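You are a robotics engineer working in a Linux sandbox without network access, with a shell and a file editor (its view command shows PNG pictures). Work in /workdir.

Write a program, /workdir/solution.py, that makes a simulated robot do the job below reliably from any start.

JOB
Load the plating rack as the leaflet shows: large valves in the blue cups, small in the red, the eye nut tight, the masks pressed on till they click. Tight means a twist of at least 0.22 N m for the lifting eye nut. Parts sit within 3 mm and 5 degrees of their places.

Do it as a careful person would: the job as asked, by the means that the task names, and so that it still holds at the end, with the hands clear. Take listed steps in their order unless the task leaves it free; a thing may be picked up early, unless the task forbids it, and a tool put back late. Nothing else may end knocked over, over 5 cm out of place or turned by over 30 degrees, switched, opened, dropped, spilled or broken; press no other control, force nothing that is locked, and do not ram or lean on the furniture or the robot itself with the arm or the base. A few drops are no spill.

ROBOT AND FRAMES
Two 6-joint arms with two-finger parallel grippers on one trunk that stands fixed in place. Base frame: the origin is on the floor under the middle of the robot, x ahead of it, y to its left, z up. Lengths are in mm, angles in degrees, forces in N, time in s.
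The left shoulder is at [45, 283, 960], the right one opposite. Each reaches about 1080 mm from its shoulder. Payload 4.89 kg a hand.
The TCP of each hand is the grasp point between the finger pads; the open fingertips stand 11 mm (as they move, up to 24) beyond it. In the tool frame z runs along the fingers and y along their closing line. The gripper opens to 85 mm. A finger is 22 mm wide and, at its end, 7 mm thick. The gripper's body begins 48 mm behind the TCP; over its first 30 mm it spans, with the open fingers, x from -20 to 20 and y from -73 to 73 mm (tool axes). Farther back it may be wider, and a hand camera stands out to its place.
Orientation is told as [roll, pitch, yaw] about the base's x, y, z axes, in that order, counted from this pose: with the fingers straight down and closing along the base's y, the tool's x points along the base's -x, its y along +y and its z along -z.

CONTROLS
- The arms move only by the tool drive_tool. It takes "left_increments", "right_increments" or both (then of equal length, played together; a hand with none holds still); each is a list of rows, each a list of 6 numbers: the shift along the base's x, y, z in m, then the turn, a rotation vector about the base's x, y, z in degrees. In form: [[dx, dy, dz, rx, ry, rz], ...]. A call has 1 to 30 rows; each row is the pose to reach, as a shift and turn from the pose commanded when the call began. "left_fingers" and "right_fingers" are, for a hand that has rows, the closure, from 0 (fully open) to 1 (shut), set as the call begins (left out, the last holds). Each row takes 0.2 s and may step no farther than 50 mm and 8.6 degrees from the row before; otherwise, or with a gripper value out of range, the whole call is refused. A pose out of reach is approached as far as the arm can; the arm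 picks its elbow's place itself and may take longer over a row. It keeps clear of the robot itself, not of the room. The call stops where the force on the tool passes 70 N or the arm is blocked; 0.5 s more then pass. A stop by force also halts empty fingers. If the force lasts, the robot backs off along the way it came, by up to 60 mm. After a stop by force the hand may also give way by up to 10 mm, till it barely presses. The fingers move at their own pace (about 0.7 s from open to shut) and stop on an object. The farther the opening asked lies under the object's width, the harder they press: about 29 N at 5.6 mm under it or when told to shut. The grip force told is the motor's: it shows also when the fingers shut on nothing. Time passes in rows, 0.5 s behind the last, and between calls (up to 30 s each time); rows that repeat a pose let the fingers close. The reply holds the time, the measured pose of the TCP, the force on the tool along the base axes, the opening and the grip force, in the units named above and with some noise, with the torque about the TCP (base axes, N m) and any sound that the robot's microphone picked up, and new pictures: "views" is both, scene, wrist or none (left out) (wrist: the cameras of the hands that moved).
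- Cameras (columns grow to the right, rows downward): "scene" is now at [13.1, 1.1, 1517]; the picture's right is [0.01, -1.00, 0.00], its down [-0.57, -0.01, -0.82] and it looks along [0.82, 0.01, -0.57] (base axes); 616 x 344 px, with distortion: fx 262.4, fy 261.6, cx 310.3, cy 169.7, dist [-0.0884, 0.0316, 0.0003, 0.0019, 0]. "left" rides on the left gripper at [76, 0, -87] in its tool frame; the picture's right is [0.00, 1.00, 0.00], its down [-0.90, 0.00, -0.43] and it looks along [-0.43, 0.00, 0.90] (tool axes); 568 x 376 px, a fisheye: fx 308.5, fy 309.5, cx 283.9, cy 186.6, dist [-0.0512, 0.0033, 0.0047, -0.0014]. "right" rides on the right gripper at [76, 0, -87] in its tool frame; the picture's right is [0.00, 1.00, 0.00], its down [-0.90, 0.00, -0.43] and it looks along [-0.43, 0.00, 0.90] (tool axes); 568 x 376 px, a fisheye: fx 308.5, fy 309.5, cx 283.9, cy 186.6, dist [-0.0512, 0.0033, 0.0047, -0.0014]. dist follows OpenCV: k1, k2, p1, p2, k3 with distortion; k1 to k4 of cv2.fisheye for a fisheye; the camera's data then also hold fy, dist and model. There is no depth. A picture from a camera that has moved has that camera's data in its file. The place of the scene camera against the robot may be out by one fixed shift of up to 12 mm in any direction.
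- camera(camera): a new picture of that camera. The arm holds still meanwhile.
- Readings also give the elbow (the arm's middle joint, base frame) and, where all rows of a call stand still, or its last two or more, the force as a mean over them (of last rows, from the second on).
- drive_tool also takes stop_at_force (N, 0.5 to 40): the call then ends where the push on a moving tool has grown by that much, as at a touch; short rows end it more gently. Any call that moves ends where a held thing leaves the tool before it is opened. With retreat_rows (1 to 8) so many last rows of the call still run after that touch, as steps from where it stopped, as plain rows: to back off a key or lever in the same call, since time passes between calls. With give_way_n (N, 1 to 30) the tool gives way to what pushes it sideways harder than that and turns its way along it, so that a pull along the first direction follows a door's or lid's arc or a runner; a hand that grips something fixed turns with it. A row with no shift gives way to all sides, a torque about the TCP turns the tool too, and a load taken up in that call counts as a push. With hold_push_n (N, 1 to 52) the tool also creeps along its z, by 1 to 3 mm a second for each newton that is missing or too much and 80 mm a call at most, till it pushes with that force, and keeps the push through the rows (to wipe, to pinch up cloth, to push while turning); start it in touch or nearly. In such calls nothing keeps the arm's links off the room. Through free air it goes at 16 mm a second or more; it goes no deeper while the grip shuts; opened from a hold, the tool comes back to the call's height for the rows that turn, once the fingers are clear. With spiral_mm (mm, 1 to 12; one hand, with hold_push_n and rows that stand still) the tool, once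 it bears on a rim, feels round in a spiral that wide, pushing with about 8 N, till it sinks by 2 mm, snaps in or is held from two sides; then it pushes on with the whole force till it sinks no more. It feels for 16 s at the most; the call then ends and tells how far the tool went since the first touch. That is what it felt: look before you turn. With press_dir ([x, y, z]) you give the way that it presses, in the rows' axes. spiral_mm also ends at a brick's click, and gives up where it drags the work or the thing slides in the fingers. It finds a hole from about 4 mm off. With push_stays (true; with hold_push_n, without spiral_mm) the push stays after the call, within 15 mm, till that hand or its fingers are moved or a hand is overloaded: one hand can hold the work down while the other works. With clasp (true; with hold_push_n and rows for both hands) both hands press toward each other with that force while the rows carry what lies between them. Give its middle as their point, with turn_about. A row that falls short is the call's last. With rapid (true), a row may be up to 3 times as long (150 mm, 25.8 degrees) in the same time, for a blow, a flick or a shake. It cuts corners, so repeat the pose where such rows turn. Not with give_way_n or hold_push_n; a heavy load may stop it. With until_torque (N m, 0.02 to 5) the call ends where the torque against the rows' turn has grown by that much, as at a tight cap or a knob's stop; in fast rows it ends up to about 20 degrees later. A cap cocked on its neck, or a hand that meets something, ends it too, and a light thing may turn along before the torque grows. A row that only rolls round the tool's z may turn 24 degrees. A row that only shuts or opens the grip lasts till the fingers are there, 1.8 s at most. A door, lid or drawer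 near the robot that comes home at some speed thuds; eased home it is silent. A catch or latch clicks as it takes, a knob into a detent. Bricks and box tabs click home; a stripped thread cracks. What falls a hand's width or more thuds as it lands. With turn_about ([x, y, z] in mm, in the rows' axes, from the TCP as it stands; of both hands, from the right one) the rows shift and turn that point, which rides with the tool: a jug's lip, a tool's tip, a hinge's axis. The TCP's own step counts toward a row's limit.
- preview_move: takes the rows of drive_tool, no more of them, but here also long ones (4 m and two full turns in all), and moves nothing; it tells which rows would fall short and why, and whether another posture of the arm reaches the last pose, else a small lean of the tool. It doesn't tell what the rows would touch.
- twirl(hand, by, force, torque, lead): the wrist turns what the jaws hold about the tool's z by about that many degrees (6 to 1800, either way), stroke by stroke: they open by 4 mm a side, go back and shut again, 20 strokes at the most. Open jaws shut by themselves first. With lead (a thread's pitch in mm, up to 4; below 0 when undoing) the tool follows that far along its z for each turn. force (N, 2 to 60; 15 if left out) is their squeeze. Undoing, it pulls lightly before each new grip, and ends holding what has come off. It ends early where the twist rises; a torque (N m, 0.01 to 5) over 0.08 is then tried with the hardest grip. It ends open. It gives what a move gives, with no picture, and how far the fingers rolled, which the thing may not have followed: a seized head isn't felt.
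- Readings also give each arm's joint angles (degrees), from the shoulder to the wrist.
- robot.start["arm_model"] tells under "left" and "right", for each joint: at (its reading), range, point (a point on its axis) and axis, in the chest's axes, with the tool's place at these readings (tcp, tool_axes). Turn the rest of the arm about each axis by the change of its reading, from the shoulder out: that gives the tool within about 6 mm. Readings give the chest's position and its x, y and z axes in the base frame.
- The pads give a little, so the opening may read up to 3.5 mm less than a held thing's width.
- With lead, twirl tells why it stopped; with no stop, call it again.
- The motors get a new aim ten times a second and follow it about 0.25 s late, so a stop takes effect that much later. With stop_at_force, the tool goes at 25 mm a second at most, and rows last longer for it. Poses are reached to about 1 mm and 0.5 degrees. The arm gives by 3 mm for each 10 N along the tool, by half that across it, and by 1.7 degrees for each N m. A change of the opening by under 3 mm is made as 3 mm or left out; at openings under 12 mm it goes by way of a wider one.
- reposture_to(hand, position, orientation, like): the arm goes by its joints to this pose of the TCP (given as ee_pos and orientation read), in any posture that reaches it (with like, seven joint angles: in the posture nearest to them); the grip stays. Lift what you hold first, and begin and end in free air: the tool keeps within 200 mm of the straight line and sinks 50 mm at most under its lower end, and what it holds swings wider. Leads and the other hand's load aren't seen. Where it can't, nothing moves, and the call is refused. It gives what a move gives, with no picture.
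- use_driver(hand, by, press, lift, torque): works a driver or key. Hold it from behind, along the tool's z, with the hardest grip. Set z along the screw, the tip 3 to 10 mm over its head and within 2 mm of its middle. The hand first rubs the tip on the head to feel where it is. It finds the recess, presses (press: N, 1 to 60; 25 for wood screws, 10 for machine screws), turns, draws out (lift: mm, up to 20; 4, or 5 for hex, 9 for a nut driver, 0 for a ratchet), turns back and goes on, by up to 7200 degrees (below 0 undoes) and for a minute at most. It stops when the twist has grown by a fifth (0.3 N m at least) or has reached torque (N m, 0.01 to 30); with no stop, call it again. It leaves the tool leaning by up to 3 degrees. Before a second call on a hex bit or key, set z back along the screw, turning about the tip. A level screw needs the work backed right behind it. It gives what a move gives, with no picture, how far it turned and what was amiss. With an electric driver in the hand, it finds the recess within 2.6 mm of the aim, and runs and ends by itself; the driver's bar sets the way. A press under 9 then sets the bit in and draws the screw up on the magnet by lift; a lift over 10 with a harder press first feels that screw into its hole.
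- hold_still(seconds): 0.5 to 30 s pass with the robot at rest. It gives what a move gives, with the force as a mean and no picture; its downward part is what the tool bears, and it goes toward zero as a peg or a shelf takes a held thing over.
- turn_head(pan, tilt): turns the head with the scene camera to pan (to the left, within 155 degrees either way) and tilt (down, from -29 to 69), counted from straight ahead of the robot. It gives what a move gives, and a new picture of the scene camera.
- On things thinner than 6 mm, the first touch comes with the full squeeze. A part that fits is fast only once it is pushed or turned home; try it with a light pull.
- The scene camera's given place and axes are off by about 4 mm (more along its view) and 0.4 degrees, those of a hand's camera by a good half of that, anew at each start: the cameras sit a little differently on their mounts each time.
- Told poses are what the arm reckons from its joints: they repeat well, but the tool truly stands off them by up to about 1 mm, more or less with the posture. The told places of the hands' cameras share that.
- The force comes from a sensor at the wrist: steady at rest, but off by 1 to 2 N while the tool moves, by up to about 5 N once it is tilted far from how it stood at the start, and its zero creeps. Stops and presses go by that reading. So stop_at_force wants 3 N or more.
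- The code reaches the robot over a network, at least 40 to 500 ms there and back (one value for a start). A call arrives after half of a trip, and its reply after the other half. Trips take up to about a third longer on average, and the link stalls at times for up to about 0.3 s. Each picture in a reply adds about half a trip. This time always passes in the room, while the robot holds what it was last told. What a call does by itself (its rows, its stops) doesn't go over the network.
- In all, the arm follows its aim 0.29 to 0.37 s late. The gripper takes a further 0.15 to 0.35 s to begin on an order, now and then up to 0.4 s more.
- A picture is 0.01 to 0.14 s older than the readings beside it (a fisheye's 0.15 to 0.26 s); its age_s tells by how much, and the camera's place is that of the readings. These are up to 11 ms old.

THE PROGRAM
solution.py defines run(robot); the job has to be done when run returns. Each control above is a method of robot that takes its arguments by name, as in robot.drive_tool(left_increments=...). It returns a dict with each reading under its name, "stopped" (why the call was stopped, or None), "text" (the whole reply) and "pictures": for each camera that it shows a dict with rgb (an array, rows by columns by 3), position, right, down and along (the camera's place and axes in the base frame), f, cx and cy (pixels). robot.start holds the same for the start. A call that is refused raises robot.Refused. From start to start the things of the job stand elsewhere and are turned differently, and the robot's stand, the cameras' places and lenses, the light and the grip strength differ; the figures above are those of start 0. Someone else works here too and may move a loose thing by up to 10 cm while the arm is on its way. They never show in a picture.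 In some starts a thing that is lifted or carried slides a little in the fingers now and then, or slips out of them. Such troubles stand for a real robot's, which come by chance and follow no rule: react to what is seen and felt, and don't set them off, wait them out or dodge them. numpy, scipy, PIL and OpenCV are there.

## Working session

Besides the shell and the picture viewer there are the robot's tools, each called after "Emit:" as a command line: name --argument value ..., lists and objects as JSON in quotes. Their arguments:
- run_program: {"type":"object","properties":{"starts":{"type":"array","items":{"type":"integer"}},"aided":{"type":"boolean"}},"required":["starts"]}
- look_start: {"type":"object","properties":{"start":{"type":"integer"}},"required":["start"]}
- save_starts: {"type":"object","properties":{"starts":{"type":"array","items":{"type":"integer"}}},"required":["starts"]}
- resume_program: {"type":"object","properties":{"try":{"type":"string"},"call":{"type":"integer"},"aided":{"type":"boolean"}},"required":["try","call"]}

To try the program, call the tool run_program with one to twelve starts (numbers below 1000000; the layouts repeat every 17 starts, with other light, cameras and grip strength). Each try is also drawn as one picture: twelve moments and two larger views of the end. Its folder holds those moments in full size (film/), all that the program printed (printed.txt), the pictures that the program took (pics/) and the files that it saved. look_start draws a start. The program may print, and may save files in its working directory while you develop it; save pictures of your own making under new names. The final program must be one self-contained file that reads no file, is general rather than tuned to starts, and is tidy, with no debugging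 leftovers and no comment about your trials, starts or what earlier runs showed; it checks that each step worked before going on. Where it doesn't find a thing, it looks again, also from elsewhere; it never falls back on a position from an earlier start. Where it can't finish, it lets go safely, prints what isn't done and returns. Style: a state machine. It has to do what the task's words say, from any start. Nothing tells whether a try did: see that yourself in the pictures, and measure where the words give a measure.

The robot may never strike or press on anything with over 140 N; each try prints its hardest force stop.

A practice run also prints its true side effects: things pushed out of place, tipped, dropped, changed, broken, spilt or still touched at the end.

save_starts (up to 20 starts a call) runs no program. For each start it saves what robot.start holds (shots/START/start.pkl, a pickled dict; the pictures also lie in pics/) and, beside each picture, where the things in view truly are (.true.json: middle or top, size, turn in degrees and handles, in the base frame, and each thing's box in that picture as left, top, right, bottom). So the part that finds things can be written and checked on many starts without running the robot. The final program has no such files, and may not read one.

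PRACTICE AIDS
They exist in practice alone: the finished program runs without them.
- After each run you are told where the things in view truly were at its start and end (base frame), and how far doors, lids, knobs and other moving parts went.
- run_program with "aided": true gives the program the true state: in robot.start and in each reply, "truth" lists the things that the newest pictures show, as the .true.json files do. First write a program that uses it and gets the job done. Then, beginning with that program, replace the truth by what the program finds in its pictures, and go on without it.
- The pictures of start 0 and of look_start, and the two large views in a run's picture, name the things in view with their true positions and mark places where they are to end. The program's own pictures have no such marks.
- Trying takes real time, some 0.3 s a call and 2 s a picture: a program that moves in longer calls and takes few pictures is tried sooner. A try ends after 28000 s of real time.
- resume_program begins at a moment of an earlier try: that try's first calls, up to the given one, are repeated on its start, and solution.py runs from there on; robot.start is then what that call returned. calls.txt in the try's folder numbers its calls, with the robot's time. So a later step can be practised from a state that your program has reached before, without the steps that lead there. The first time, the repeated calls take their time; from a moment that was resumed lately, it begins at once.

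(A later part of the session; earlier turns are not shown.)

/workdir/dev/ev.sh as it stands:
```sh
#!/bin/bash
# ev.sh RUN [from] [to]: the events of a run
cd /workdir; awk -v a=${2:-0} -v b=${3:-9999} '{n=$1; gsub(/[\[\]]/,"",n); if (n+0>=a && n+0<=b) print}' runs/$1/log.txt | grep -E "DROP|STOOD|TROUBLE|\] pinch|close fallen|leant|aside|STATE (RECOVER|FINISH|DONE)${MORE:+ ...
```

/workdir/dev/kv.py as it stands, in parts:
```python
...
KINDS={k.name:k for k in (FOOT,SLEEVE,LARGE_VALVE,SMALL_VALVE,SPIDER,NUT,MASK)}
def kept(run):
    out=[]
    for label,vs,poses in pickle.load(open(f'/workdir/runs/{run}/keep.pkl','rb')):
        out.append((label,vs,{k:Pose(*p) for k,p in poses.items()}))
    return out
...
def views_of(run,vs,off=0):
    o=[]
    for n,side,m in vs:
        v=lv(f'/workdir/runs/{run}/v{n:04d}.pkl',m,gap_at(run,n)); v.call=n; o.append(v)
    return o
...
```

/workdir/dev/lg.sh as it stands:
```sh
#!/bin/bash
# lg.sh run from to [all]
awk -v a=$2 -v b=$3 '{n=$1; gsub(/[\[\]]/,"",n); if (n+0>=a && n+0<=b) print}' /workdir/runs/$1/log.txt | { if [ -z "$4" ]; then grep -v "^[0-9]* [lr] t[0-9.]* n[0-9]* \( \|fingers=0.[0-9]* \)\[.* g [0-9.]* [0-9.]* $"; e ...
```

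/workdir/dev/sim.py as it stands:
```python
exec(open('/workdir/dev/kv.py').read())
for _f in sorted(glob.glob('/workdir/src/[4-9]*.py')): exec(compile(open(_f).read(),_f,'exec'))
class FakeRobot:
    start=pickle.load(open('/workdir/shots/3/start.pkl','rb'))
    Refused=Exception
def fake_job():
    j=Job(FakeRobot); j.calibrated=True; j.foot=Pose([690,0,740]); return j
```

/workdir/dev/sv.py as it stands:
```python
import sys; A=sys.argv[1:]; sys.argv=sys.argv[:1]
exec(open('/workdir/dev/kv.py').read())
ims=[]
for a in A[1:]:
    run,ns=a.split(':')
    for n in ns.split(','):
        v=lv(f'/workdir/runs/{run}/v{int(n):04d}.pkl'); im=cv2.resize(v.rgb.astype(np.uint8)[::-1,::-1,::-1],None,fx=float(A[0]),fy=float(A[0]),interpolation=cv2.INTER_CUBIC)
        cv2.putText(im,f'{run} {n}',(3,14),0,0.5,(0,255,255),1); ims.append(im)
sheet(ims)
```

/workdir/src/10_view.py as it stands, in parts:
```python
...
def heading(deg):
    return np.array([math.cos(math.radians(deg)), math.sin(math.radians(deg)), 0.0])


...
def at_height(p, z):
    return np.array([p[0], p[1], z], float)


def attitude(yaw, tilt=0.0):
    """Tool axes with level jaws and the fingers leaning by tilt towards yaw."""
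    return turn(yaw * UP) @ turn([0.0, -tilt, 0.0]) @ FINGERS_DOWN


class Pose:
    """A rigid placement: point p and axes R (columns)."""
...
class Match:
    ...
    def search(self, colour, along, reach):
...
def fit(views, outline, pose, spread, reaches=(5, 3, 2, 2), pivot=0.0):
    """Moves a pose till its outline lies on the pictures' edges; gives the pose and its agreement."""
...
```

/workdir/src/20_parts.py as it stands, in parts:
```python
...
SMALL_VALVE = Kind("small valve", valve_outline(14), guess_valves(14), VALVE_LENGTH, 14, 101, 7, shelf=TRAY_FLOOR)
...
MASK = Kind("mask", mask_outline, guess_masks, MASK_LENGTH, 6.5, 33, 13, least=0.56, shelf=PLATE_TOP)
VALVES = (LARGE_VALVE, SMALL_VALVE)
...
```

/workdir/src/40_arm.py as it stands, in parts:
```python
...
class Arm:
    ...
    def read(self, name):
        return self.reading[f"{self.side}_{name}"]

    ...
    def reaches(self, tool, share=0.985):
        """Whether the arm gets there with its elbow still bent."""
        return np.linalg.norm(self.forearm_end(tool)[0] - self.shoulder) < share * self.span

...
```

Emit:
run_program --starts '[102,103,105,108,113,115]'

```text
start 102: the program ran to its end; ended at 1582 s after 854 calls; force stops 0; side effects: none; picture: runs/024_start102/film.png
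truly, at the start (base frame, mm): plating rack foot middle [861.0, 9.0, 798.0], turned -91.0 degrees; unplated intake valve middle [851.0, 328.0, 796.0], turned -62.0 degrees; unplated exhaust valve middle [903.0, 233.0, 796.0], turned -62.0 degrees; unplated intake valve middle [930.0, 309.0, 796.0], turned -62.0 degrees; unplated exhaust valve middle [877.0, 281.0, 796.0], turned -62.0 degrees; unplated intake valve middle [929.0, 186.0, 796.0], turned -62.0 degrees; unplated exhaust valve middle [904.0, 357.0, 796.0], turned -62.0 degrees; unplated intake valve middle [956.0, 262.0, 796.0], turned -62.0 degrees; unplated exhaust valve middle [981.0, 214.0, 796.0], turned -62.0 degrees; spacer sleeve middle [935.0, -350.0, 769.0], turned -72.0 degrees; stem spider middle [967.0, -179.0, 757.0], turned -88.0 degrees; tip mask middle [835.0, -155.0, 759.0], turned -90.0 degrees; tip mask middle [844.0, -204.0, 759.0], turned -98.0 degrees; tip mask middle [845.0, -242.0, 759.0], turned -121.0 degrees; tip mask middle [833.0, -286.0, 759.0], turned -92.0 degrees; tip mask middle [877.0, -144.0, 759.0], turned -95.0 degrees
truly, at the end (base frame, mm): plating rack foot middle [692.0, 1.0, 798.0], turned -96.0 degrees; unplated intake valve middle [635.0, -16.0, 804.0], turned -75.0 degrees; unplated exhaust valve middle [640.0, 29.0, 804.0], turned -69.0 degrees; unplated intake valve middle [749.0, 17.0, 804.0], turned -74.0 degrees; unplated exhaust valve middle [721.0, 54.0, 804.0], turned -71.0 degrees; unplated intake valve middle [709.0, -56.0, 804.0], turned -66.0 degrees; unplated exhaust valve middle [663.0, -51.0, 804.0], turned -77.0 degrees; unplated intake valve middle [675.0, 58.0, 804.0], turned -92.0 degrees; unplated exhaust valve middle [744.0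, -28.0, 804.0], turned -69.0 degrees; spacer sleeve middle [692.0, 1.0, 781.0], turned -56.0 degrees; stem spider middle [692.0, 1.0, 827.0], turned -96.0 degrees; tip mask middle [835.0, -155.0, 759.0], turned -90.0 degrees; tip mask middle [844.0, -204.0, 759.0], turned -98.0 degrees; tip mask middle [845.0, -242.0, 759.0], turned -121.0 degrees; tip mask middle [833.0, -286.0, 759.0], turned -92.0 degrees; tip mask middle [877.0, -144.0, 759.0], turned -95.0 degrees
PLACE: the part has slipped out of the fingers
PICK: no eye nut is to be seen within reach
PICK: no eye nut is to be seen within reach
PICK: no eye nut is to be seen within reach
PICK: no eye nut is to be seen within reach
Not done: eye nut, mask, mask, mask, mask, mask, mask, mask, mask.
calls 854 wall 2092

start 103: the program ran to its end; ended at 1594 s after 866 calls; force stops 0; side effects: none; picture: runs/024_start103/film.png
truly, at the start (base frame, mm): plating rack foot middle [863.0, 8.0, 798.0], turned -86.0 degrees; unplated intake valve middle [825.0, 320.0, 796.0], turned -91.0 degrees; unplated exhaust valve middle [824.0, 212.0, 796.0], turned -91.0 degrees; unplated intake valve middle [884.0, 265.0, 796.0], turned -91.0 degrees; unplated exhaust valve middle [824.0, 266.0, 796.0], turned -91.0 degrees; unplated intake valve middle [823.0, 158.0, 796.0], turned -91.0 degrees; unplated exhaust valve middle [885.0, 319.0, 796.0], turned -91.0 degrees; unplated intake valve middle [884.0, 211.0, 796.0], turned -91.0 degrees; unplated exhaust valve middle [883.0, 157.0, 796.0], turned -91.0 degrees; spacer sleeve middle [950.0, -315.0, 769.0], turned -107.0 degrees; stem spider middle [990.0, -185.0, 757.0], turned -80.0 degrees; tip mask middle [835.0, -155.0, 759.0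], turned -90.0 degrees; tip mask middle [835.0, -195.0, 759.0], turned -90.0 degrees; tip mask middle [825.0, -229.0, 759.0], turned -86.0 degrees; tip mask middle [825.0, -276.0, 759.0], turned -96.0 degrees; tip mask middle [882.0, -160.0, 759.0], turned -96.0 degrees
truly, at the end (base frame, mm): plating rack foot middle [693.0, 1.0, 798.0], turned -86.0 degrees; unplated intake valve middle [720.0, -52.0, 804.0], turned -103.0 degrees; unplated exhaust valve middle [636.0, 21.0, 804.0], turned -96.0 degrees; unplated intake valve middle [666.0, 55.0, 804.0], turned -97.0 degrees; unplated exhaust valve middle [712.0, 59.0, 804.0], turned -52.0 degrees; unplated intake valve middle [640.0, -25.0, 804.0], turned -92.0 degrees; unplated exhaust valve middle [674.0, -55.0, 804.0], turned -103.0 degrees; unplated intake valve middle [747.0, 28.0, 804.0], turned -172.0 degrees; unplated exhaust valve middle [750.0, -18.0, 804.0], turned -171.0 degrees; spacer sleeve middle [693.0, 1.0, 781.0], turned -94.0 degrees; stem spider middle [693.0, 1.0, 827.0], turned -86.0 degrees; tip mask middle [636.0, 21.0, 851.0], turned -127.0 degrees; tip mask middle [666.0, 55.0, 851.0], turned -172.0 degrees; tip mask middle [712.0, 59.0, 851.0], turned -39.0 degrees; tip mask middle [747.0, 28.0, 851.0], turned -85.0 degrees; tip mask middle [720.0, -52.0, 851.0], turned -175.0 degrees
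PLACE: the part has slipped out of the fingers
PLACE: the small valve does not go into its seat
PLACE: the part has slipped out of the fingers
PLACE: the part has slipped out of the fingers
PLACE: the part has slipped out of the fingers
The rack is loaded.
calls 866 wall 2474

start 105: the program ran to its end; ended at 1362 s after 716 calls; force stops 0; side effects: none; picture: runs/024_start105/film.png
truly, at the start (base frame, mm): plating rack foot middle [900.0, 0.0, 798.0], turned -84.0 degrees; unplated intake valve middle [882.0, 364.0, 796.0], turned -120.0 degrees; unplated exhaust valve middle [828.0, 271.0, 796.0], turned -120.0 degrees; unplated intake valve middle [907.0, 288.0, 796.0], turned -120.0 degrees; unplated exhaust valve middle [855.0, 318.0, 796.0], turned -120.0 degrees; unplated intake valve middle [801.0, 224.0, 796.0], turned -120.0 degrees; unplated exhaust valve middle [934.0, 334.0, 796.0], turned -120.0 degrees; unplated intake valve middle [880.0, 241.0, 796.0], turned -120.0 degrees; unplated exhaust valve middle [853.0, 194.0, 796.0], turned -120.0 degrees; spacer sleeve middle [847.0, -341.0, 769.0], turned -103.0 degrees; stem spider middle [980.0, -190.0, 757.0], turned -92.0 degrees; tip mask middle [826.0, -155.0, 759.0], turned -86.0 degrees; tip mask middle [842.0, -185.0, 759.0], turned -91.0 degrees; tip mask middle [841.0, -214.0, 759.0], turned -88.0 degrees; tip mask middle [844.0, -273.0, 759.0], turned -96.0 degrees; tip mask middle [881.0, -143.0, 759.0], turned -86.0 degrees
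truly, at the end (base frame, mm): plating rack foot middle [691.0, 74.0, 798.0], turned -84.0 degrees; unplated intake valve middle [720.0, 22.0, 804.0], turned -136.0 degrees; unplated exhaust valve middle [674.0, 17.0, 804.0], turned 173.0 degrees; unplated intake valve middle [638.0, 46.0, 804.0], turned -130.0 degrees; unplated exhaust valve middle [707.0, 132.0, 804.0], turned -131.0 degrees; unplated intake valve middle [744.0, 103.0, 804.0], turned 160.0 degrees; unplated exhaust valve middle [748.0, 58.0, 804.0], turned -133.0 degrees; unplated intake valve middle [662.0, 127.0, 804.0], turned -128.0 degrees; unplated exhaust valve middle [634.0, 91.0, 804.0], turned -124.0 degrees; spacer sleeve middle [691.0, 74.0, 781.0], turned -88.0 degrees; stem spider middle [691.0, 74.0, 827.0], turned -84.0 degrees; tip mask middle [744.0, 103.0, 851.0], turned -34.0 degrees; tip mask middle [662.0, 127.0, 851.0], turned -169.0 degrees; tip mask middle [707.0, 132.0, 851.0], turned 46.0 degrees; tip mask middle [634.0, 91.0, 851.0], turned -131.0 degrees; tip mask middle [748.0, 58.0, 851.0], turned -121.0 degrees
PLACE: the part has slipped out of the fingers
PLACE: the small valve does not go into its seat
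The rack is loaded.
calls 716 wall 2321

start 108: the program ran to its end; ended at 2068 s after 922 calls; force stops 0; side effects: none; picture: runs/024_start108/film.png
truly, at the start (base frame, mm): plating rack foot middle [913.0, -1.0, 798.0], turned -92.0 degrees; unplated intake valve middle [816.0, 347.0, 796.0], turned -73.0 degrees; unplated exhaust valve middle [847.0, 243.0, 796.0], turned -73.0 degrees; unplated intake valve middle [889.0, 312.0, 796.0], turned -73.0 degrees; unplated exhaust valve middle [831.0, 295.0, 796.0], turned -73.0 degrees; unplated intake valve middle [862.0, 191.0, 796.0], turned -73.0 degrees; unplated exhaust valve middle [873.0, 364.0, 796.0], turned -73.0 degrees; unplated intake valve middle [904.0, 260.0, 796.0], turned -73.0 degrees; unplated exhaust valve middle [920.0, 209.0, 796.0], turned -73.0 degrees; spacer sleeve middle [983.0, -337.0, 769.0], turned -100.0 degrees; stem spider middle [965.0, -197.0, 757.0], turned -89.0 degrees; tip mask middle [835.0, -144.0, 759.0], turned -88.0 degrees; tip mask middle [835.0, -195.0, 759.0], turned -90.0 degrees; tip mask middle [829.0, -227.0, 759.0], turned -89.0 degrees; tip mask middle [835.0, -275.0, 759.0], turned -90.0 degrees; tip mask middle [872.0, -145.0, 759.0], turned -90.0 degrees
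truly, at the end (base frame, mm): plating rack foot middle [692.0, 1.0, 798.0], turned -97.0 degrees; unplated intake valve middle [634.0, -15.0, 804.0], turned -92.0 degrees; unplated exhaust valve middle [722.0, 53.0, 804.0], turned -80.0 degrees; unplated intake valve middle [708.0, -57.0, 804.0], turned -98.0 degrees; unplated exhaust valve middle [640.0, 31.0, 804.0], turned -91.0 degrees; unplated intake valve middle [677.0, 59.0, 804.0], turned -153.0 degrees; unplated exhaust valve middle [743.0, -29.0, 804.0], turned -32.0 degrees; unplated intake valve middle [750.0, 17.0, 804.0], turned -83.0 degrees; unplated exhaust valve middle [662.0, -51.0, 804.0], turned -74.0 degrees; spacer sleeve middle [692.0, 1.0, 781.0], turned -85.0 degrees; stem spider middle [692.0, 1.0, 827.0], turned -98.0 degrees; tip mask middle [743.0, -29.0, 851.0], turned -137.0 degrees; tip mask middle [662.0, -51.0, 851.0], turned -44.0 degrees; tip mask middle [722.0, 53.0, 851.0], turned -70.0 degrees; tip mask middle [677.0, 59.0, 851.0], turned 2.0 degrees; tip mask middle [708.0, -57.0, 851.0], turned -2.0 degrees
PLACE: the part has slipped out of the fingers
CHECK: the small valve is not in its seat
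PLACE: the part has slipped out of the fingers
The rack is loaded.
calls 922 wall 2998

start 113: the program ran to its end; ended at 1150 s after 572 calls; force stops 0; side effects: none; picture: runs/024_start113/film.png
truly, at the start (base frame, mm): plating rack foot middle [940.0, 3.0, 798.0], turned -96.0 degrees; unplated intake valve middle [814.0, 335.0, 796.0], turned -80.0 degrees; unplated exhaust valve middle [833.0, 229.0, 796.0], turned -80.0 degrees; unplated intake valve middle [883.0, 293.0, 796.0], turned -80.0 degrees; unplated exhaust valve middle [824.0, 282.0, 796.0], turned -80.0 degrees; unplated intake valve middle [843.0, 176.0, 796.0], turned -80.0 degrees; unplated exhaust valve middle [873.0, 346.0, 796.0], turned -80.0 degrees; unplated intake valve middle [892.0, 240.0, 796.0], turned -80.0 degrees; unplated exhaust valve middle [902.0, 186.0, 796.0], turned -80.0 degrees; spacer sleeve middle [957.0, -286.0, 769.0], turned -64.0 degrees; stem spider middle [1007.0, -184.0, 757.0], turned -84.0 degrees; tip mask middle [835.0, -155.0, 759.0], turned -90.0 degrees; tip mask middle [844.0, -191.0, 759.0], turned -76.0 degrees; tip mask middle [845.0, -233.0, 759.0], turned -95.0 degrees; tip mask middle [835.0, -275.0, 759.0], turned -90.0 degrees; tip mask middle [875.0, -155.0, 759.0], turned -90.0 degrees
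truly, at the end (base frame, mm): plating rack foot middle [689.0, 1.0, 798.0], turned -95.0 degrees; unplated intake valve middle [707.0, -56.0, 804.0], turned -94.0 degrees; unplated exhaust valve middle [636.0, 28.0, 804.0], turned -86.0 degrees; unplated intake valve middle [632.0, -18.0, 804.0], turned -92.0 degrees; unplated exhaust valve middle [661.0, -53.0, 804.0], turned -90.0 degrees; unplated intake valve middle [746.0, 18.0, 804.0], turned -83.0 degrees; unplated exhaust valve middle [742.0, -27.0, 804.0], turned -94.0 degrees; unplated intake valve middle [671.0, 58.0, 804.0], turned -88.0 degrees; unplated exhaust valve middle [717.0, 54.0, 804.0], turned -85.0 degrees; spacer sleeve middle [689.0, 0.0, 781.0], turned -53.0 degrees; stem spider middle [689.0, 1.0, 827.0], turned -95.0 degrees; tip mask middle [746.0, 18.0, 851.0], turned -61.0 degrees; tip mask middle [661.0, -53.0, 851.0], turned -30.0 degrees; tip mask middle [742.0, -27.0, 851.0], turned -136.0 degrees; tip mask middle [717.0, 54.0, 851.0], turned -30.0 degrees; tip mask middle [671.0, 58.0, 851.0], turned 179.0 degrees
The rack is loaded.
calls 572 wall 1946

start 115: the program ran to its end; ended at 990 s after 571 calls; force stops 0; side effects: none; picture: runs/024_start115/film.png
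truly, at the start (base frame, mm): plating rack foot middle [937.0, 4.0, 798.0], turned -81.0 degrees; unplated intake valve middle [842.0, 346.0, 796.0], turned -106.0 degrees; unplated exhaust valve middle [812.0, 242.0, 796.0], turned -106.0 degrees; unplated intake valve middle [885.0, 277.0, 796.0], turned -106.0 degrees; unplated exhaust valve middle [827.0, 294.0, 796.0], turned -106.0 degrees; unplated intake valve middle [796.0, 191.0, 796.0], turned -106.0 degrees; unplated exhaust valve middle [900.0, 329.0, 796.0], turned -106.0 degrees; unplated intake valve middle [869.0, 225.0, 796.0], turned -106.0 degrees; unplated exhaust valve middle [854.0, 174.0, 796.0], turned -106.0 degrees; spacer sleeve middle [923.0, -337.0, 769.0], turned -87.0 degrees; stem spider middle [988.0, -177.0, 757.0], turned -87.0 degrees; tip mask middle [843.0, -147.0, 759.0], turned -91.0 degrees; tip mask middle [843.0, -198.0, 759.0], turned -74.0 degrees; tip mask middle [835.0, -235.0, 759.0], turned -90.0 degrees; tip mask middle [835.0, -275.0, 759.0], turned -90.0 degrees; tip mask middle [875.0, -155.0, 759.0], turned -90.0 degrees
truly, at the end (base frame, mm): plating rack foot middle [694.0, 2.0, 798.0], turned -81.0 degrees; unplated intake valve middle [725.0, -49.0, 804.0], turned -121.0 degrees; unplated exhaust valve middle [635.0, 15.0, 804.0], turned -114.0 degrees; unplated intake valve middle [745.0, 33.0, 804.0], turned -117.0 degrees; unplated exhaust valve middle [680.0, -56.0, 804.0], turned -118.0 degrees; unplated intake valve middle [643.0, -29.0, 804.0], turned -109.0 degrees; unplated exhaust valve middle [752.0, -12.0, 804.0], turned -120.0 degrees; unplated intake valve middle [663.0, 52.0, 804.0], turned -113.0 degrees; unplated exhaust valve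 middle [708.0, 60.0, 804.0], turned -109.0 degrees; spacer sleeve middle [694.0, 2.0, 781.0], turned -74.0 degrees; stem spider middle [694.0, 2.0, 827.0], turned -81.0 degrees; tip mask middle [643.0, -29.0, 851.0], turned -86.0 degrees; tip mask middle [725.0, -49.0, 851.0], turned -151.0 degrees; tip mask middle [745.0, 33.0, 851.0], turned -88.0 degrees; tip mask middle [708.0, 60.0, 851.0], turned -24.0 degrees; tip mask middle [680.0, -56.0, 851.0], turned -31.0 degrees
The rack is loaded.
calls 571 wall 1737
```

```bash
cd /workdir; for r in 024_start102 024_start103 024_start105 024_start108; do echo == $r; W=170 MORE="STATE (STAND)" dev/ev.sh $r; done
```

```text
== 024_start102
 [108] TROUBLE PLACE the part has slipped out of the fingers
 [108] STATE RECOVER 2 wall 275
 [446] TROUBLE PICK no eye nut is to be seen within reach
 [446] STATE RECOVER 10 wall 1092
 [602] TROUBLE PICK no eye nut is to be seen within reach
 [602] STATE RECOVER 10 wall 1479
 [709] TROUBLE PICK no eye nut is to be seen within reach
 [709] STATE RECOVER 10 wall 1749
 [852] TROUBLE PICK no eye nut is to be seen within reach
 [852] STATE FINISH 10 wall 2085
== 024_start103
 [87] TROUBLE PLACE the part has slipped out of the fingers
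 [87] STATE RECOVER 1 wall 228
 [234] TROUBLE PLACE the small valve does not go into its seat
 [234] STATE RECOVER 5 wall 597
 [234] aside <[675 280 740] y11.3 l0> <[675 279 841] y-180 l179> 230
 [297] TROUBLE PLACE the part has slipped out of the fingers
 [297] STATE RECOVER 5 wall 742
 [414] TROUBLE PLACE the part has slipped out of the fingers
 [414] STATE RECOVER 8 wall 998
 [524] aside <[675 -280 740] y-179 l0> <[675 -279 778] y-179 l164> 90
 [543] TROUBLE PLACE the part has slipped out of the fingers
 [543] STATE RECOVER 10 wall 1317
 [864] STATE FINISH 19 wall 2471
== 024_start105
 [87] TROUBLE PLACE the part has slipped out of the fingers
 [87] STATE RECOVER 1 wall 247
 [276] TROUBLE PLACE the small valve does not go into its seat
 [276] STATE RECOVER 7 wall 718
 [276] aside <[675 280 740] y10.9 l0> <[676 279 841] y180 l179> 230
 [412] aside <[675 -280 740] y-180 l0> <[675 -280 777] y180 l164> 90
 [714] STATE FINISH 19 wall 2317
== 024_start108
 [108] TROUBLE PLACE the part has slipped out of the fingers
 [108] STATE RECOVER 2 wall 322
 [323] TROUBLE CHECK the small valve is not in its seat
 [323] STATE RECOVER 8 wall 902
 [441] close fallen small valve [799 -46.24 754] -16.79 102 0.48 None
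 [441] pinch (36, (40, 7), 0, -17, 5, 0)
 [441] STATE STAND_UP 8 wall 1227
 [441] pinch (46, (40, 7), 0, -17, 5, 0)
 [446] pinch over [0.35 -0.15 0.03] [0.4 -0.3 0.7]
 [448] aside <[675 -280 753] y135 l95.9> <[702 -307 768] y135 l177> 110
 [468] close fallen small valve [705 -324 749] -37.42 96.69 0.56 None
 [468] pinch (12, (40, 7), 0, -37, 40, 0)
 [468] STATE STAND_UP 8 wall 1323
 [468] pinch (12, (40, 7), 0, -37, 40, 0)
 [473] pinch over [-0.06 0.02 0.02] [2.7 -1. 1.3]
 [475] aside <[675 -280 739] y0.1 l0> <[655 -279 785] y-179 l123> 130
 [537] TROUBLE PLACE the part has slipped out of the fingers
 [537] STATE RECOVER 10 wall 1535
 [611] close fallen eye nut [681 -250 749] 46.72 103 0.63 None
 [611] pinch (15, (31, 35), 0, 47, 50, 0)
 [611] STATE STAND_UP 10 wall 1726
 [611] pinch (15, (31, 35), 0, 47, 50, 0)
 [616] pinch over [0.07 -0.41 -0.15] [0.9 -1.3 -0.2]
 [618] aside <[675 -280 739] y0.2 l0> <[655 -280 776] y180 l126> 120
 [920] STATE FINISH 19 wall 2995
```

View /workdir/runs/024_start102/film.png

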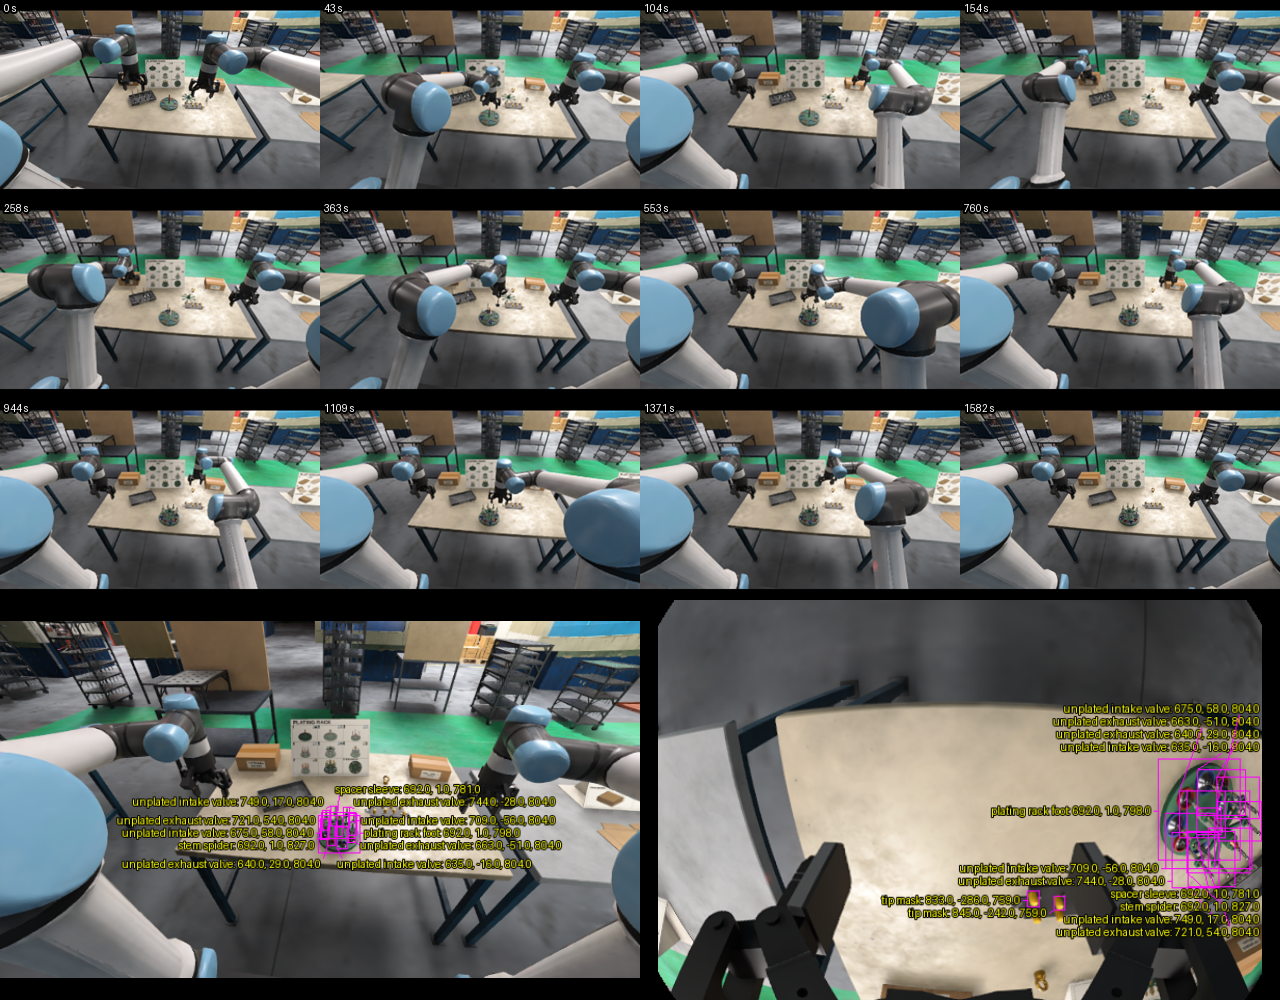

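```bash
cd /workdir; grep -E "nut|attitude|STATE" runs/024_start102/log.txt | awk '{n=$1; gsub(/[\[\]]/,"",n); if (n+0<70 || (n+0>=345 && n+0<=620)) print}' | sed 's/  */ /g' | cut -c1-150 | head -50
```

```text
 [0] STATE FETCH_FOOT 0 wall 0
 [3] attitude [10. 28.24 10. ]
 [8] attitude [10. 28.16 10. ]
 [17] STATE CALIBRATE 0 wall 43
 [45] STATE PICK 0 wall 124
 [50] found eye nut <[1080.68 -230.07 740.8 ] y150.5 l0.0> 0.66 None
 [50] attitude [0. 4.62 0. ]
 [55] attitude [0. 4.6 0. ]
 [59] STATE PLACE 0 wall 155
 [69] STATE CHECK 0 wall 195
 [358] fallen eye nut [ 863.41 -216.53 749.65] 95.32 0.41 None
 [358] fallen eye nut [ 886.84 -185.33 755.28] 107.64 0.38 None
 [396] fallen eye nut [ 893.09 -236.39 751.44] 101.9 0.39 None
 [396] fallen eye nut [ 866. -214.13 751.73] 99.75 0.39 None
 [396] fallen eye nut [ 837.95 -315.69 750.95] 104.88 0.36 None
 [446] TROUBLE PICK no eye nut is to be seen within reach
 [446] STATE RECOVER 10 wall 1092
 [453] found eye nut <[1081.35 -230.12 740.8 ] y-30.9 l0.0> 0.68 None
 [457] STATE PICK 10 wall 1120
 [457] attitude 0
 [461] found eye nut <[1081.46 -229.94 740.8 ] y146.0 l0.0> 0.66 None
 [461] attitude 0
 [481] found eye nut <[1081.08 -231. 740.8 ] y-33.1 l0.0> 0.57 None
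 [481] attitude 0
 [500] fallen eye nut [ 858.96 -247.83 753.45] 99.03 0.45 None
 [500] fallen eye nut [ 863.43 -219.14 752.34] 89.82 0.44 None
 [500] fallen eye nut [634.14 27.48 755.39] 97.52 0.41 None
 [500] fallen eye nut [1092.62 -247. 745.91] 103.53 0.38 None
 [578] fallen eye nut [ 857.64 -204.18 758.54] 89.61 0.46 None
 [578] fallen eye nut [ 860.81 -249.85 752.94] 96.84 0.45 None
 [602] TROUBLE PICK no eye nut is to be seen within reach
 [602] STATE RECOVER 10 wall 1479
 [610] found eye nut <[1081.55 -229.73 740.8 ] y149.7 l0.0> 0.69 None
 [614] STATE PICK 10 wall 1510
 [614] attitude 0
 [618] found eye nut <[1080.93 -230.24 740.8 ] y-30.3 l0.0> 0.71 None
 [618] attitude 0
```

```bash
cd /workdir; for f in runs/*/log.txt; do l=$(grep -m1 "found eye nut" $f | sed 's/  */ /g; s/.*found eye nut//' | cut -c1-44); [ -n "$l" ] && echo "$(echo $f | cut -d/ -f2) $l"; done | sort -t t -k3 -n | awk '{print}' | column -c 200 | head -30
cat > /tmp/t.py <<'EOF'
exec(open('/workdir/dev/sim.py').read())
j=fake_job(); arm=j.arms[0]
for off in (0,15,25,35,45,-15,-25,-35,-45):
    row=[]
    for tilt in (20,30,40,50,55):
        r=max(r for r in range(700,1200,2) if all(arm.reaches(Pose(at_height(arm.shoulder+r*heading(10),777+up),attitude(10+off,tilt)),0.996) for up in (0,40)))
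        row.append(r)
    print(off,row)
EOF
python /tmp/t.py
```

```text
0 [998, 1030, 1054, 1066, 1070]
15 [996, 1028, 1050, 1064, 1066]
25 [990, 1022, 1042, 1056, 1058]
35 [984, 1012, 1032, 1044, 1044]
45 [974, 1000, 1018, 1028, 1030]
-15 [994, 1026, 1046, 1058, 1062]
-25 [990, 1018, 1038, 1048, 1050]
-35 [982, 1008, 1026, 1034, 1034]
-45 [974, 996, 1010, 1016, 1014]bash: column: command not found
```

```bash
cd /workdir; python - <<'EOF'
import glob,re,math
seen={}
for f in sorted(glob.glob('runs/*/log.txt')):
    s=int(f.split('start')[1].split('/')[0])
    for k in ('eye nut','sleeve','spider'):
        m=re.search(r'found %s <\[\s*([-\d.]+)\s+([-\d.]+)\s+[-\d.]+\s*\] y([-\d.]+)'%k,open(f).read())
        if m and k=='eye nut': seen.setdefault(s%17,{}).setdefault(s,tuple(round(float(x)) for x in m.groups()))
for l in sorted(seen): print(l,[(s,v,round(math.hypot(v[0]-60,v[1]+420))) for s,v in seen[l].items()])
EOF
```

```text
0 [(102, (1081, -230, 150), 1039)]
1 [(18, (1015, -348, 19), 958), (103, (1014, -346, -164), 957)]
2 [(2, (1002, -329, 4), 946)]
3 [(3, (1008, -342, 176), 951), (105, (1009, -340, 178), 952)]
4 [(4, (1005, -326, 20), 950)]
5 [(5, (909, -361, 142), 851)]
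6 [(6, (892, -356, 29), 834), (108, (894, -358, -150), 836)]
7 [(7, (981, -333, -26), 925)]
8 [(8, (924, -356, -12), 866)]
9 [(9, (997, -347, -19), 940)]
10 [(10, (959, -357, -13), 901)]
11 [(11, (904, -351, -8), 847), (113, (905, -351, -7), 848)]
12 [(12, (981, -333, -165), 925)]
13 [(13, (877, -342, -27), 821), (115, (877, -339, 150), 821)]
14 [(14, (1057, -331, -156), 1001)]
15 [(15, (1047, -298, -6), 995)]
16 [(16, (1012, -348, -150), 955)]
```

```bash
cd /workdir; W=175 dev/lg.sh 024_start103 198 234 | cut -c1-175 | head -42; echo ======; W=175 dev/lg.sh 024_start108 300 323 | cut -c1-175 | head -40
```

```text
 [198] foot <[693.85 1.84 740.62] y26.2 l0.0> 0.75
 [198] seated large valve <[718.55 -51.26 752.62] y26.2 l0.0> off [-1.81 0.73 0.] 0.71 None
 [198] STATE PICK 5 wall 499
 [198] attitude [0. -11.38 0.]
 [204] close small valve <[824.31 266.5 744.3] y0.0 l0.0> 0.74 None
 [204] attitude [0. -11.35 0.]
206 l t387.7 n8 stop_at=7 [825.0, 266.8, 845.6] [-0.2, 0.2, -11.3] F [0.2, 0.4, -0.1] Tz -0.01 g 23.2 0.0 
207 l t389.3 n1 fingers=1.0 [824.1, 266.7, 845.4] [0.3, -0.1, -11.3] F [0.3, 0.1, -0.2] Tz -0.02 g 6.4 33.8 
 [208] STATE PLACE 5 wall 517
 [211] foot <[693.17 1.74 740.45] y26.2 l0.0> 0.79
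 [211] held small valve <[713.03 58.53 871.62] y-8.8 l0.3> shift [-0.05 0.22 -0.08] 0.81 None
 [213] foot <[693.49 1.62 740.3] y26.2 l0.0> 0.63
 [213] held small valve <[713.6 57.84 766.69] y-8.8 l0.5> shift [0.47 -0.08 0.07] 0.74 None
215 l t403.6 n7 stop_at=5 [713.0, 57.4, 856.6] [0.0, 0.5, -20.1] F [-0.1, 0.3, 0.5] Tz -0.01 g 6.4 34.4 TOUCH6
 [215] short 3.19 off [0.06 -0.19 3.19] [-0.1 0.3 0.5] [0.02, 0.03, -0.01]
218 l t408.0 n7 stop_at=5 [711.9, 58.0, 856.5] [0.4, 0.5, -20.1] F [0.8, 0.3, -0.4] Tz -0.01 g 6.4 33.5 TOUCH7
 [218] short 3.09 off [-1.04 0.41 3.09] [0.8 0.3 -0.4] [-0.14, -0.04, -0.01]
221 l t412.3 n7 stop_at=5 [714.3, 57.2, 856.6] [0.2, 0.0, -20.1] F [-0.1, 0.4, 0.4] Tz -0.01 g 6.4 33.9 TOUCH6
 [221] short 3.19 off [1.36 -0.39 3.19] [-0.1 0.4 0.4] [-0.02, 0.08, -0.01]
224 l t416.7 n7 stop_at=5 [713.8, 58.2, 856.6] [0.3, 0.4, -19.6] F [0.3, 0.0, 0.2] Tz -0.01 g 6.4 34.6 TOUCH7
 [224] short 3.19 off [0.86 0.61 3.19] [0.3 0. 0.2] [-0.15, 0.03, -0.01]
227 l t421.1 n7 stop_at=5 [712.6, 56.6, 856.7] [0.2, 0.0, -20.1] F [0.4, 0.4, -0.1] Tz -0.01 g 6.4 33.8 TOUCH6
 [227] short 3.29 off [-0.34 -0.99 3.29] [0.4 0.4 -0.1] [0.0, 0.0, -0.01]
230 l t425.5 n7 stop_at=5 [711.1, 57.8, 856.7] [0.4, 0.4, -20.0] F [1.0, 0.1, 0.3] Tz -0.01 g 6.4 34.2 TOUCH7
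 [230] short 3.29 off [-1.84 0.21 3.29] [1. 0.1 0.3] [-0.16, 0.01, -0.01]
233 l t429.3 n7 stop_at=5 [715.0, 56.9, 862.2] [0.4, 0.5, -20.1] F [0.1, 0.6, -0.1] Tz -0.02 g 6.4 34.1 TOUCH3
 [233] short 8.79 off [2.06 -0.69 8.79] [0.1 0.6 -0.1] [-0.09, -0.01, -0.02]
 [234] TROUBLE PLACE the small valve does not go into its seat
 [234] STATE RECOVER 5 wall 597
 [234] aside <[675. 280. 740.3] y11.3 l0.0> <[675.41 279.26 841.41] y-180.0 l179.5> 230
======
300 l t652.1 n1 fingers=1.0 [874.2, 363.5, 841.3] [0.0, 0.0, -3.8] F [0.9, 0.3, -0.2] Tz 0.03 g 6.4 30.7 
 [301] STATE PLACE 8 wall 844
 [304] foot <[691.18 0.71 739.96] y15.0 l0.0> 0.8
 [304] held small valve <[744.47 -29.47 870.85] y-16.5 l0.7> shift [0.9 -0.12 0.15] 0.82 None
 [306] foot <[690.96 1.07 740.47] y15.0 l0.0> 0.59
 [306] held small valve <[743.34 -29.65 766.14] y-16.0 l0.2> shift [-0.26 -0. -0.] 0.6 None
308 l t670.8 n7 stop_at=5 [742.9, -29.1, 854.9] [-0.1, 0.6, -20.3] F [1.3, 0.8, 0.7] Tz 0.03 g 6.4 31.0 TOUCH7
 [308] short 1.17 off [-0.11 -0.25 1.17] [1.3 0.8 0.7] [-0.12, 0.19, 0.03]
 [310] STATE CHECK 8 wall 877
 [312] foot <[691.1 1.13 740.24] y15.0 l0.0> 0.68
 [312] seated small valve <[742.2 -28.34 752.24] y15.0 l0.0> off [-0.87 0.51 0.] 0.22 None
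 [316] foot <[691.19 1.05 740.39] y15.0 l0.0> 0.69
 [316] seated small valve <[742.86 -29.56 752.39] y15.0 l0.0> off [-0.27 -0.58 0.] 0.15 None
 [320] foot <[690.96 0.95 740.24] y14.9 l0.0> 0.72
 [320] seated small valve <[741.5 -31.05 752.24] y14.9 l0.0> off [-1.38 -1.94 0.] 0.29 None
321 l t692.5 n2 fingers=1.0 [743.1, -29.0, 901.8] [0.2, -0.1, 59.8] F [1.3, 1.1, 0.5] Tz 0.04 g 0.0 23.8 
322 l t696.9 n16 stop_at=5 [742.8, -29.2, 874.1] [0.2, -0.1, 59.8] F [1.0, 0.7, 0.6] Tz 0.02 g 0.0 23.9 
 [322] touch -5.54 [1. 0.7 0.6]
 [323] TROUBLE CHECK the small valve is not in its seat
 [323] STATE RECOVER 8 wall 902
```

```bash
cd /workdir; grep -E "close (small|large)|found (small|large)|calib|touch" runs/024_start108/log.txt | awk '{n=$1; gsub(/[\[\]]/,"",n); if (n+0<=300 && (n+0>280 || $2!="found")) print}' | sed 's/  */ /g' | cut -c1-150; W=150 dev/lg.sh 024_start108 308 311 all | cut -c1-150
python - <<'EOF'
import glob,re,collections
import numpy as np
v=[];m=[]
for f in sorted(glob.glob('/workdir/runs/0[12][0-9]_*/log.txt')):
    if f.split('/')[3]<'014': continue
    kind=None
    for l in open(f):
        if '] held ' in l: kind='valve' if 'valve' in l else 'mask' if 'mask' in l else None
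        x=re.search(r'\] short ([-\d.]+)',l)
        if x and kind: (v if kind=='valve' else m).append(float(x.group(1)))
print('valve',sorted(collections.Counter(np.round(np.array(v)*2)/2).items()))
print('mask',sorted(collections.Counter(np.round(np.array(m))).items()))
EOF
```

```text
 [28] calib [-1.36 -0.48 2.01 0.1 -0.12 0.19] <[691.18 0.47 740. ] y15.0 l0.1> [0.79 0.74 0.75 0.75]
 [30] touch -0.1 [ 0.1 -0.4 0.9]
 [31] calib [-1.35 -0.53 2.1 0.1 -0.12 0.19] <[691.18 0.47 739.9 ] y15.0 l0.1> [0.79 0.74 0.75 0.75]
 [42] calib [ 0.05 0.29 1.37 -0.04 -0.09 0.43] <[692.04 -0.06 740. ] y14.9 l0.1> [0.75 0.75 0.78 0.78]
 [44] touch -0.1 [-0.4 0.2 0.7]
 [45] calib [ 0.05 0.25 1.46 -0.04 -0.09 0.43] <[692.04 -0.06 739.9 ] y14.9 l0.1> [0.75 0.75 0.78 0.78]
 [82] close large valve <[904.17 260.67 743.9 ] y0.0 l0.0> 0.58 None
 [103] close large valve <[888.7 312.27 743.9 ] y0.0 l0.0> 0.66 None
 [122] touch -6.02 [ 0.8 0.1 -0.1]
 [159] close large valve <[862.3 191.34 743.9 ] y0.0 l0.0> 0.6 None
 [180] close large valve <[815.63 346.51 743.9 ] y0.0 l0.0> 0.54 None
 [201] close large valve <[889.13 312.19 743.9 ] y0.0 l0.0> 0.65 None
 [222] close small valve <[846.54 243.19 743.9 ] y0.0 l0.0> 0.81 None
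 [243] close small valve <[831.13 295.08 743.9 ] y0.0 l0.0> 0.79 None
 [264] close large valve <[971.14 218.6 748.95] y0.0 l0.0> 0.0 None
 [270] close small valve <[919.37 208.92 743.9 ] y0.0 l0.0> 0.64 None
 [291] close large valve <[922.74 208.34 746.43] y0.0 l0.0> 0.0 None
 [297] close small valve <[874.25 363.4 739.9 ] y0.0 l0.0> 0.66 None
308 l t670.8 n7 stop_at=5 [742.9, -29.1, 854.9] [-0.1, 0.6, -20.3] F [1.3, 0.8, 0.7] Tz 0.03 g 6.4 31.0 TOUCH7
 [308] short 1.17 off [-0.11 -0.25 1.17] [1.3 0.8 0.7] [-0.12, 0.19, 0.03]
309 l t672.6 n1 fingers=0.73 [742.9, -29.2, 854.9] [-0.1, 0.6, -20.3] F [1.2, 0.9, -0.1] Tz 0.03 g 22.9 0.0 
310 l t674.5 n4 [743.0, -29.2, 889.9] [-0.1, 0.6, -20.3] F [1.3, 1.4, 0.1] Tz 0.02 g 22.9 0.0 
 [310] STATE CHECK 8 wall 877
311 l t676.6 n2 fingers=0.0 [743.0, -29.3, 904.8] [-0.1, 0.5, -20.3] F [1.3, 0.7, 0.2] Tz 0.04 g 84.7 0.1 
valve [(np.float64(-2.5), 1), (np.float64(-2.0), 5), (np.float64(-1.5), 10), (np.float64(-1.0), 7), (np.float64(-0.5), 36), (np.float64(0.0), 81), (np.float64(0.5), 25), (np.float64(1.0), 2), (np.float64(1.5), 1), (np.float64(2.0), 3), (np.float64(3.0), 4), (np.float64(3.5), 2), (np.float64(4.0), 2), (np.float64(4.5), 5), (np.float64(9.0), 1)]
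mask [(np.float64(0.0), 14), (np.float64(1.0), 116), (np.float64(2.0), 3), (np.float64(5.0), 1), (np.float64(13.0), 2), (np.float64(14.0), 5), (np.float64(15.0), 6)]
```

```bash
cd /workdir; cat dev/kv.py; cat > /tmp/t.py <<'EOF'
import sys; sys.argv=sys.argv[:1]
exec(open('/workdir/dev/kv.py').read())
run='024_start108'
for l,vs,P in kept(run):
    if l.startswith('close') and 'valve' in l and 280<vs[-1][0]<300:
        views=views_of(run,vs); print(l,[v[0] for v in vs],P['part'].p if hasattr(P['part'],'p') else P['part'])
        for z in (739.9,743.9):
            g=Pose([873.5,363.5,z])
            p,s=fit(views,SMALL_VALVE.outline,g,[9,9,5,0,0,0],(7,4,3,2)); q,t=fit(views,SMALL_VALVE.outline,g,[9,9,0,0,0,0])
            print('  ',z,p.p.round(2),round(s,2),'| fixed',q.p.round(2),round(t,2))
EOF
python /tmp/t.py; grep -E "found small" runs/024_start108/log.txt | sed 's/  */ /g' | cut -c1-90; python dev/sv.py 1.1 024_start108:295,297
```

```text
exec(open('/workdir/dev/lib.py').read())
KINDS={k.name:k for k in (FOOT,SLEEVE,LARGE_VALVE,SMALL_VALVE,SPIDER,NUT,MASK)}
def kept(run):
    out=[]
    for label,vs,poses in pickle.load(open(f'/workdir/runs/{run}/keep.pkl','rb')):
        out.append((label,vs,{k:Pose(*p) for k,p in poses.items()}))
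    return out
import re,functools
@functools.lru_cache(None)
def gaps(run):
    return [(int(m[1]),float(m[2])) for m in (re.match(r'(\d+) [lr] t.* g ([-\d.]+) ',l) for l in open(f'/workdir/runs/{run}/log.txt')) if m]
def gap_at(run,n):
    return ([85]+[g for k,g in gaps(run) if k<n])[-1]
def views_of(run,vs,off=0):
    o=[]
    for n,side,m in vs:
        v=lv(f'/workdir/runs/{run}/v{n:04d}.pkl',m,gap_at(run,n)); v.call=n; o.append(v)
    return o
def show(run,pick,sc=3,full=False,foot=True):
    ims=[]
    for label,vs,P in kept(run):
        if not pick(label,vs[-1][0]): continue
        for v in views_of(run,vs):
            items=[]
            k=KINDS.get(label.split(' ',1)[-1])
            if k and 'part' in P: items.append((k.outline,P['part']))
            if foot and 'foot' in P: items.append((foot_outline,P['foot']))
            im=draw(v,items,(0,0,568,376) if full or not items else None,sc)
            cv2.putText(im,f'{v.call} {label}',(3,14),0,0.5,(0,255,255),1); ims.append(im)
    sheet(ims)
if __name__=='__main__' and len(sys.argv)>2:
    sel=sys.argv[2].split(',')
    show(sys.argv[1],lambda l,n:any(s==str(n) or (not s.isdigit() and s in l) for s in sel),float(sys.argv[3]) if len(sys.argv)>3 else 2,'full' in sys.argv,'nofoot' not in sys.argv)
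close small valve [289, 291] [922.74 208.34 746.43]
   739.9 [874.43 366.07 738.66] 0.48 | fixed [874.21 365.68 739.9 ] 0.46
   743.9 [874.43 366.05 738.74] 0.47 | fixed [873.67 364.72 743.9 ] 0.46
close small valve [295, 297] [874.25 363.4  739.9 ]
   739.9 [873.56 363.74 742.52] 0.66 | fixed [874.25 363.4  739.9 ] 0.6
   743.9 [873.55 363.74 742.54] 0.66 | fixed [873.09 363.93 743.9 ] 0.64
 [77] found small valve <[919.14 208.47 743.9 ] y0.0 l0.0> 0.71 None
 [77] found small valve <[846.32 243.34 743.9 ] y0.0 l0.0> 0.66 None
 [77] found small valve <[830.96 295.13 743.9 ] y0.0 l0.0> 0.63 None
 [77] found small valve <[872.82 363.8 743.9 ] y0.0 l0.0> 0.53 None
 [138] found small valve <[919.4 208.38 743.9 ] y0.0 l0.0> 0.71 None
 [138] found small valve <[831.18 295.04 743.9 ] y0.0 l0.0> 0.63 None
 [138] found small valve <[846.54 243.1 743.9 ] y0.0 l0.0> 0.63 None
 [138] found small valve <[873.29 364.24 743.9 ] y0.0 l0.0> 0.49 None
 [142] found small valve <[846.51 242.01 743.9 ] y0.0 l0.0> 0.67 None
 [142] found small valve <[831.24 293.95 743.9 ] y0.0 l0.0> 0.62 None
 [142] found small valve <[969.06 216.96 743.9 ] y0.0 l0.0> 0.41 None
 [406] found small valve <[ 913.35 -199.4 743.9 ] y0.0 l0.0> 0.44 None
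```

```bash
cd /workdir; cat > /tmp/t.py <<'EOF'
import sys; sys.argv=sys.argv[:1]
exec(open('/workdir/dev/kv.py').read())
import os
for run in sorted(os.listdir('/workdir/runs')):
    if run[:3] not in ('016','021','023','024'): continue
    bench={}
    txt=open(f'/workdir/runs/{run}/log.txt').read()
    c=re.findall(r'calib \[[^]]*\] <\[\s*\S+\s+\S+\s+([\d.]+)',txt); bench={'left':float(c[1]),'right':float(c[-1])}
    out={'v':[],'m':[]}
    for l,vs,P in kept(run):
        k=KINDS.get(l.split(' ',1)[-1])
        if l.startswith('close') and k in (*VALVES,MASK):
            views=views_of(run,vs); g=P['part']
            p,s=fit(views,k.outline,g,[9,9,5,0,0,0],(7,4,3,2))
            if s>k.least+0.05: out['m' if k is MASK else 'v'].append(f"{p.p[2]-bench[vs[0][1]]:.1f}"+('*' if g.p[0]<740 else ''))
    print(run,'V',*out['v'],'| M',*out['m'])
EOF
python /tmp/t.py
```

```text
016_start11 V 3.2 4.3 3.3 2.2 2.1 3.2 3.6 3.8 | M 8.5 8.8 7.6 8.1 8.3 7.9 8.0 7.4
016_start13 V 4.9 5.2 5.8 4.5 4.3 3.5 4.4 4.8 | M
016_start14 V 4.7 3.0 4.0 5.3 3.3 4.9 5.2 3.3 | M 7.4 9.7 8.4 8.4 7.9 7.7 7.5 7.9
016_start15 V 3.9 4.8 4.0 3.1 3.8 4.4 4.0 3.0 | M 6.9 7.5 8.0 8.0 7.8 7.6 7.9 6.6
016_start16 V 3.3 3.9 3.1 2.3 3.5 3.7 1.5 4.0 3.8 | M 6.9 8.6 7.6 8.2 6.5 8.1 7.8 7.7
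016_start18 V 3.7 3.5 2.5 2.3 3.2 2.2 4.1 1.1 | M 7.2 8.0 7.6 8.3 8.2 8.0 7.1 7.8
021_start12 V 3.4 3.9 3.6 3.8 4.1 2.7 4.6 3.1 5.0 3.1 0.5* 4.4 | M
021_start2 V 3.1 2.8 2.4 1.4 -1.9* 2.5 4.3 2.4 1.2 2.2 | M
023_start5 V 1.6 2.5 3.1 2.4 3.2 1.9 2.0 3.3 | M 7.5 8.5 8.2 8.7 8.2 7.1 7.7 -1.0* -1.3*
023_start8 V 2.0 2.3 2.9 2.7 2.7 1.7 3.7 3.0 | M 8.0 8.2 8.9 9.0 7.5 8.2 8.0 -0.9* -2.1* 0.9* 0.2* -0.6*
024_start102 V 3.2 4.0 1.8 3.3 3.0 2.3 2.9 3.7 3.3 | M
024_start103 V 1.9 2.7 3.0 3.2 2.4 2.8 -0.8* 0.5* 3.4 3.9 3.5 3.8 | M 8.3 7.0 8.1 8.6 7.7 8.3 6.5 7.4
024_start105 V 3.1 2.6 2.5 2.6 3.8 2.4 1.7 2.9 -1.8* 3.2 | M 8.1 8.6 8.1 7.8 8.3 7.4 8.0 6.9
024_start108 V 3.3 3.1 3.4 3.0 4.0 2.9 3.5 2.4 2.6 -2.0* | M 8.0 7.2 7.3 7.8 8.2 8.2 7.5 8.0
024_start113 V 3.0 3.4 2.9 2.7 2.5 2.3 2.7 3.3 | M 7.9 7.7 8.2 7.6 8.9 7.7 8.6 8.0
024_start115 V 3.1 2.2 3.4 2.6 2.8 3.5 3.2 3.6 | M 9.0 8.6 9.1 6.2 8.1 9.0 8.0 8.1
```

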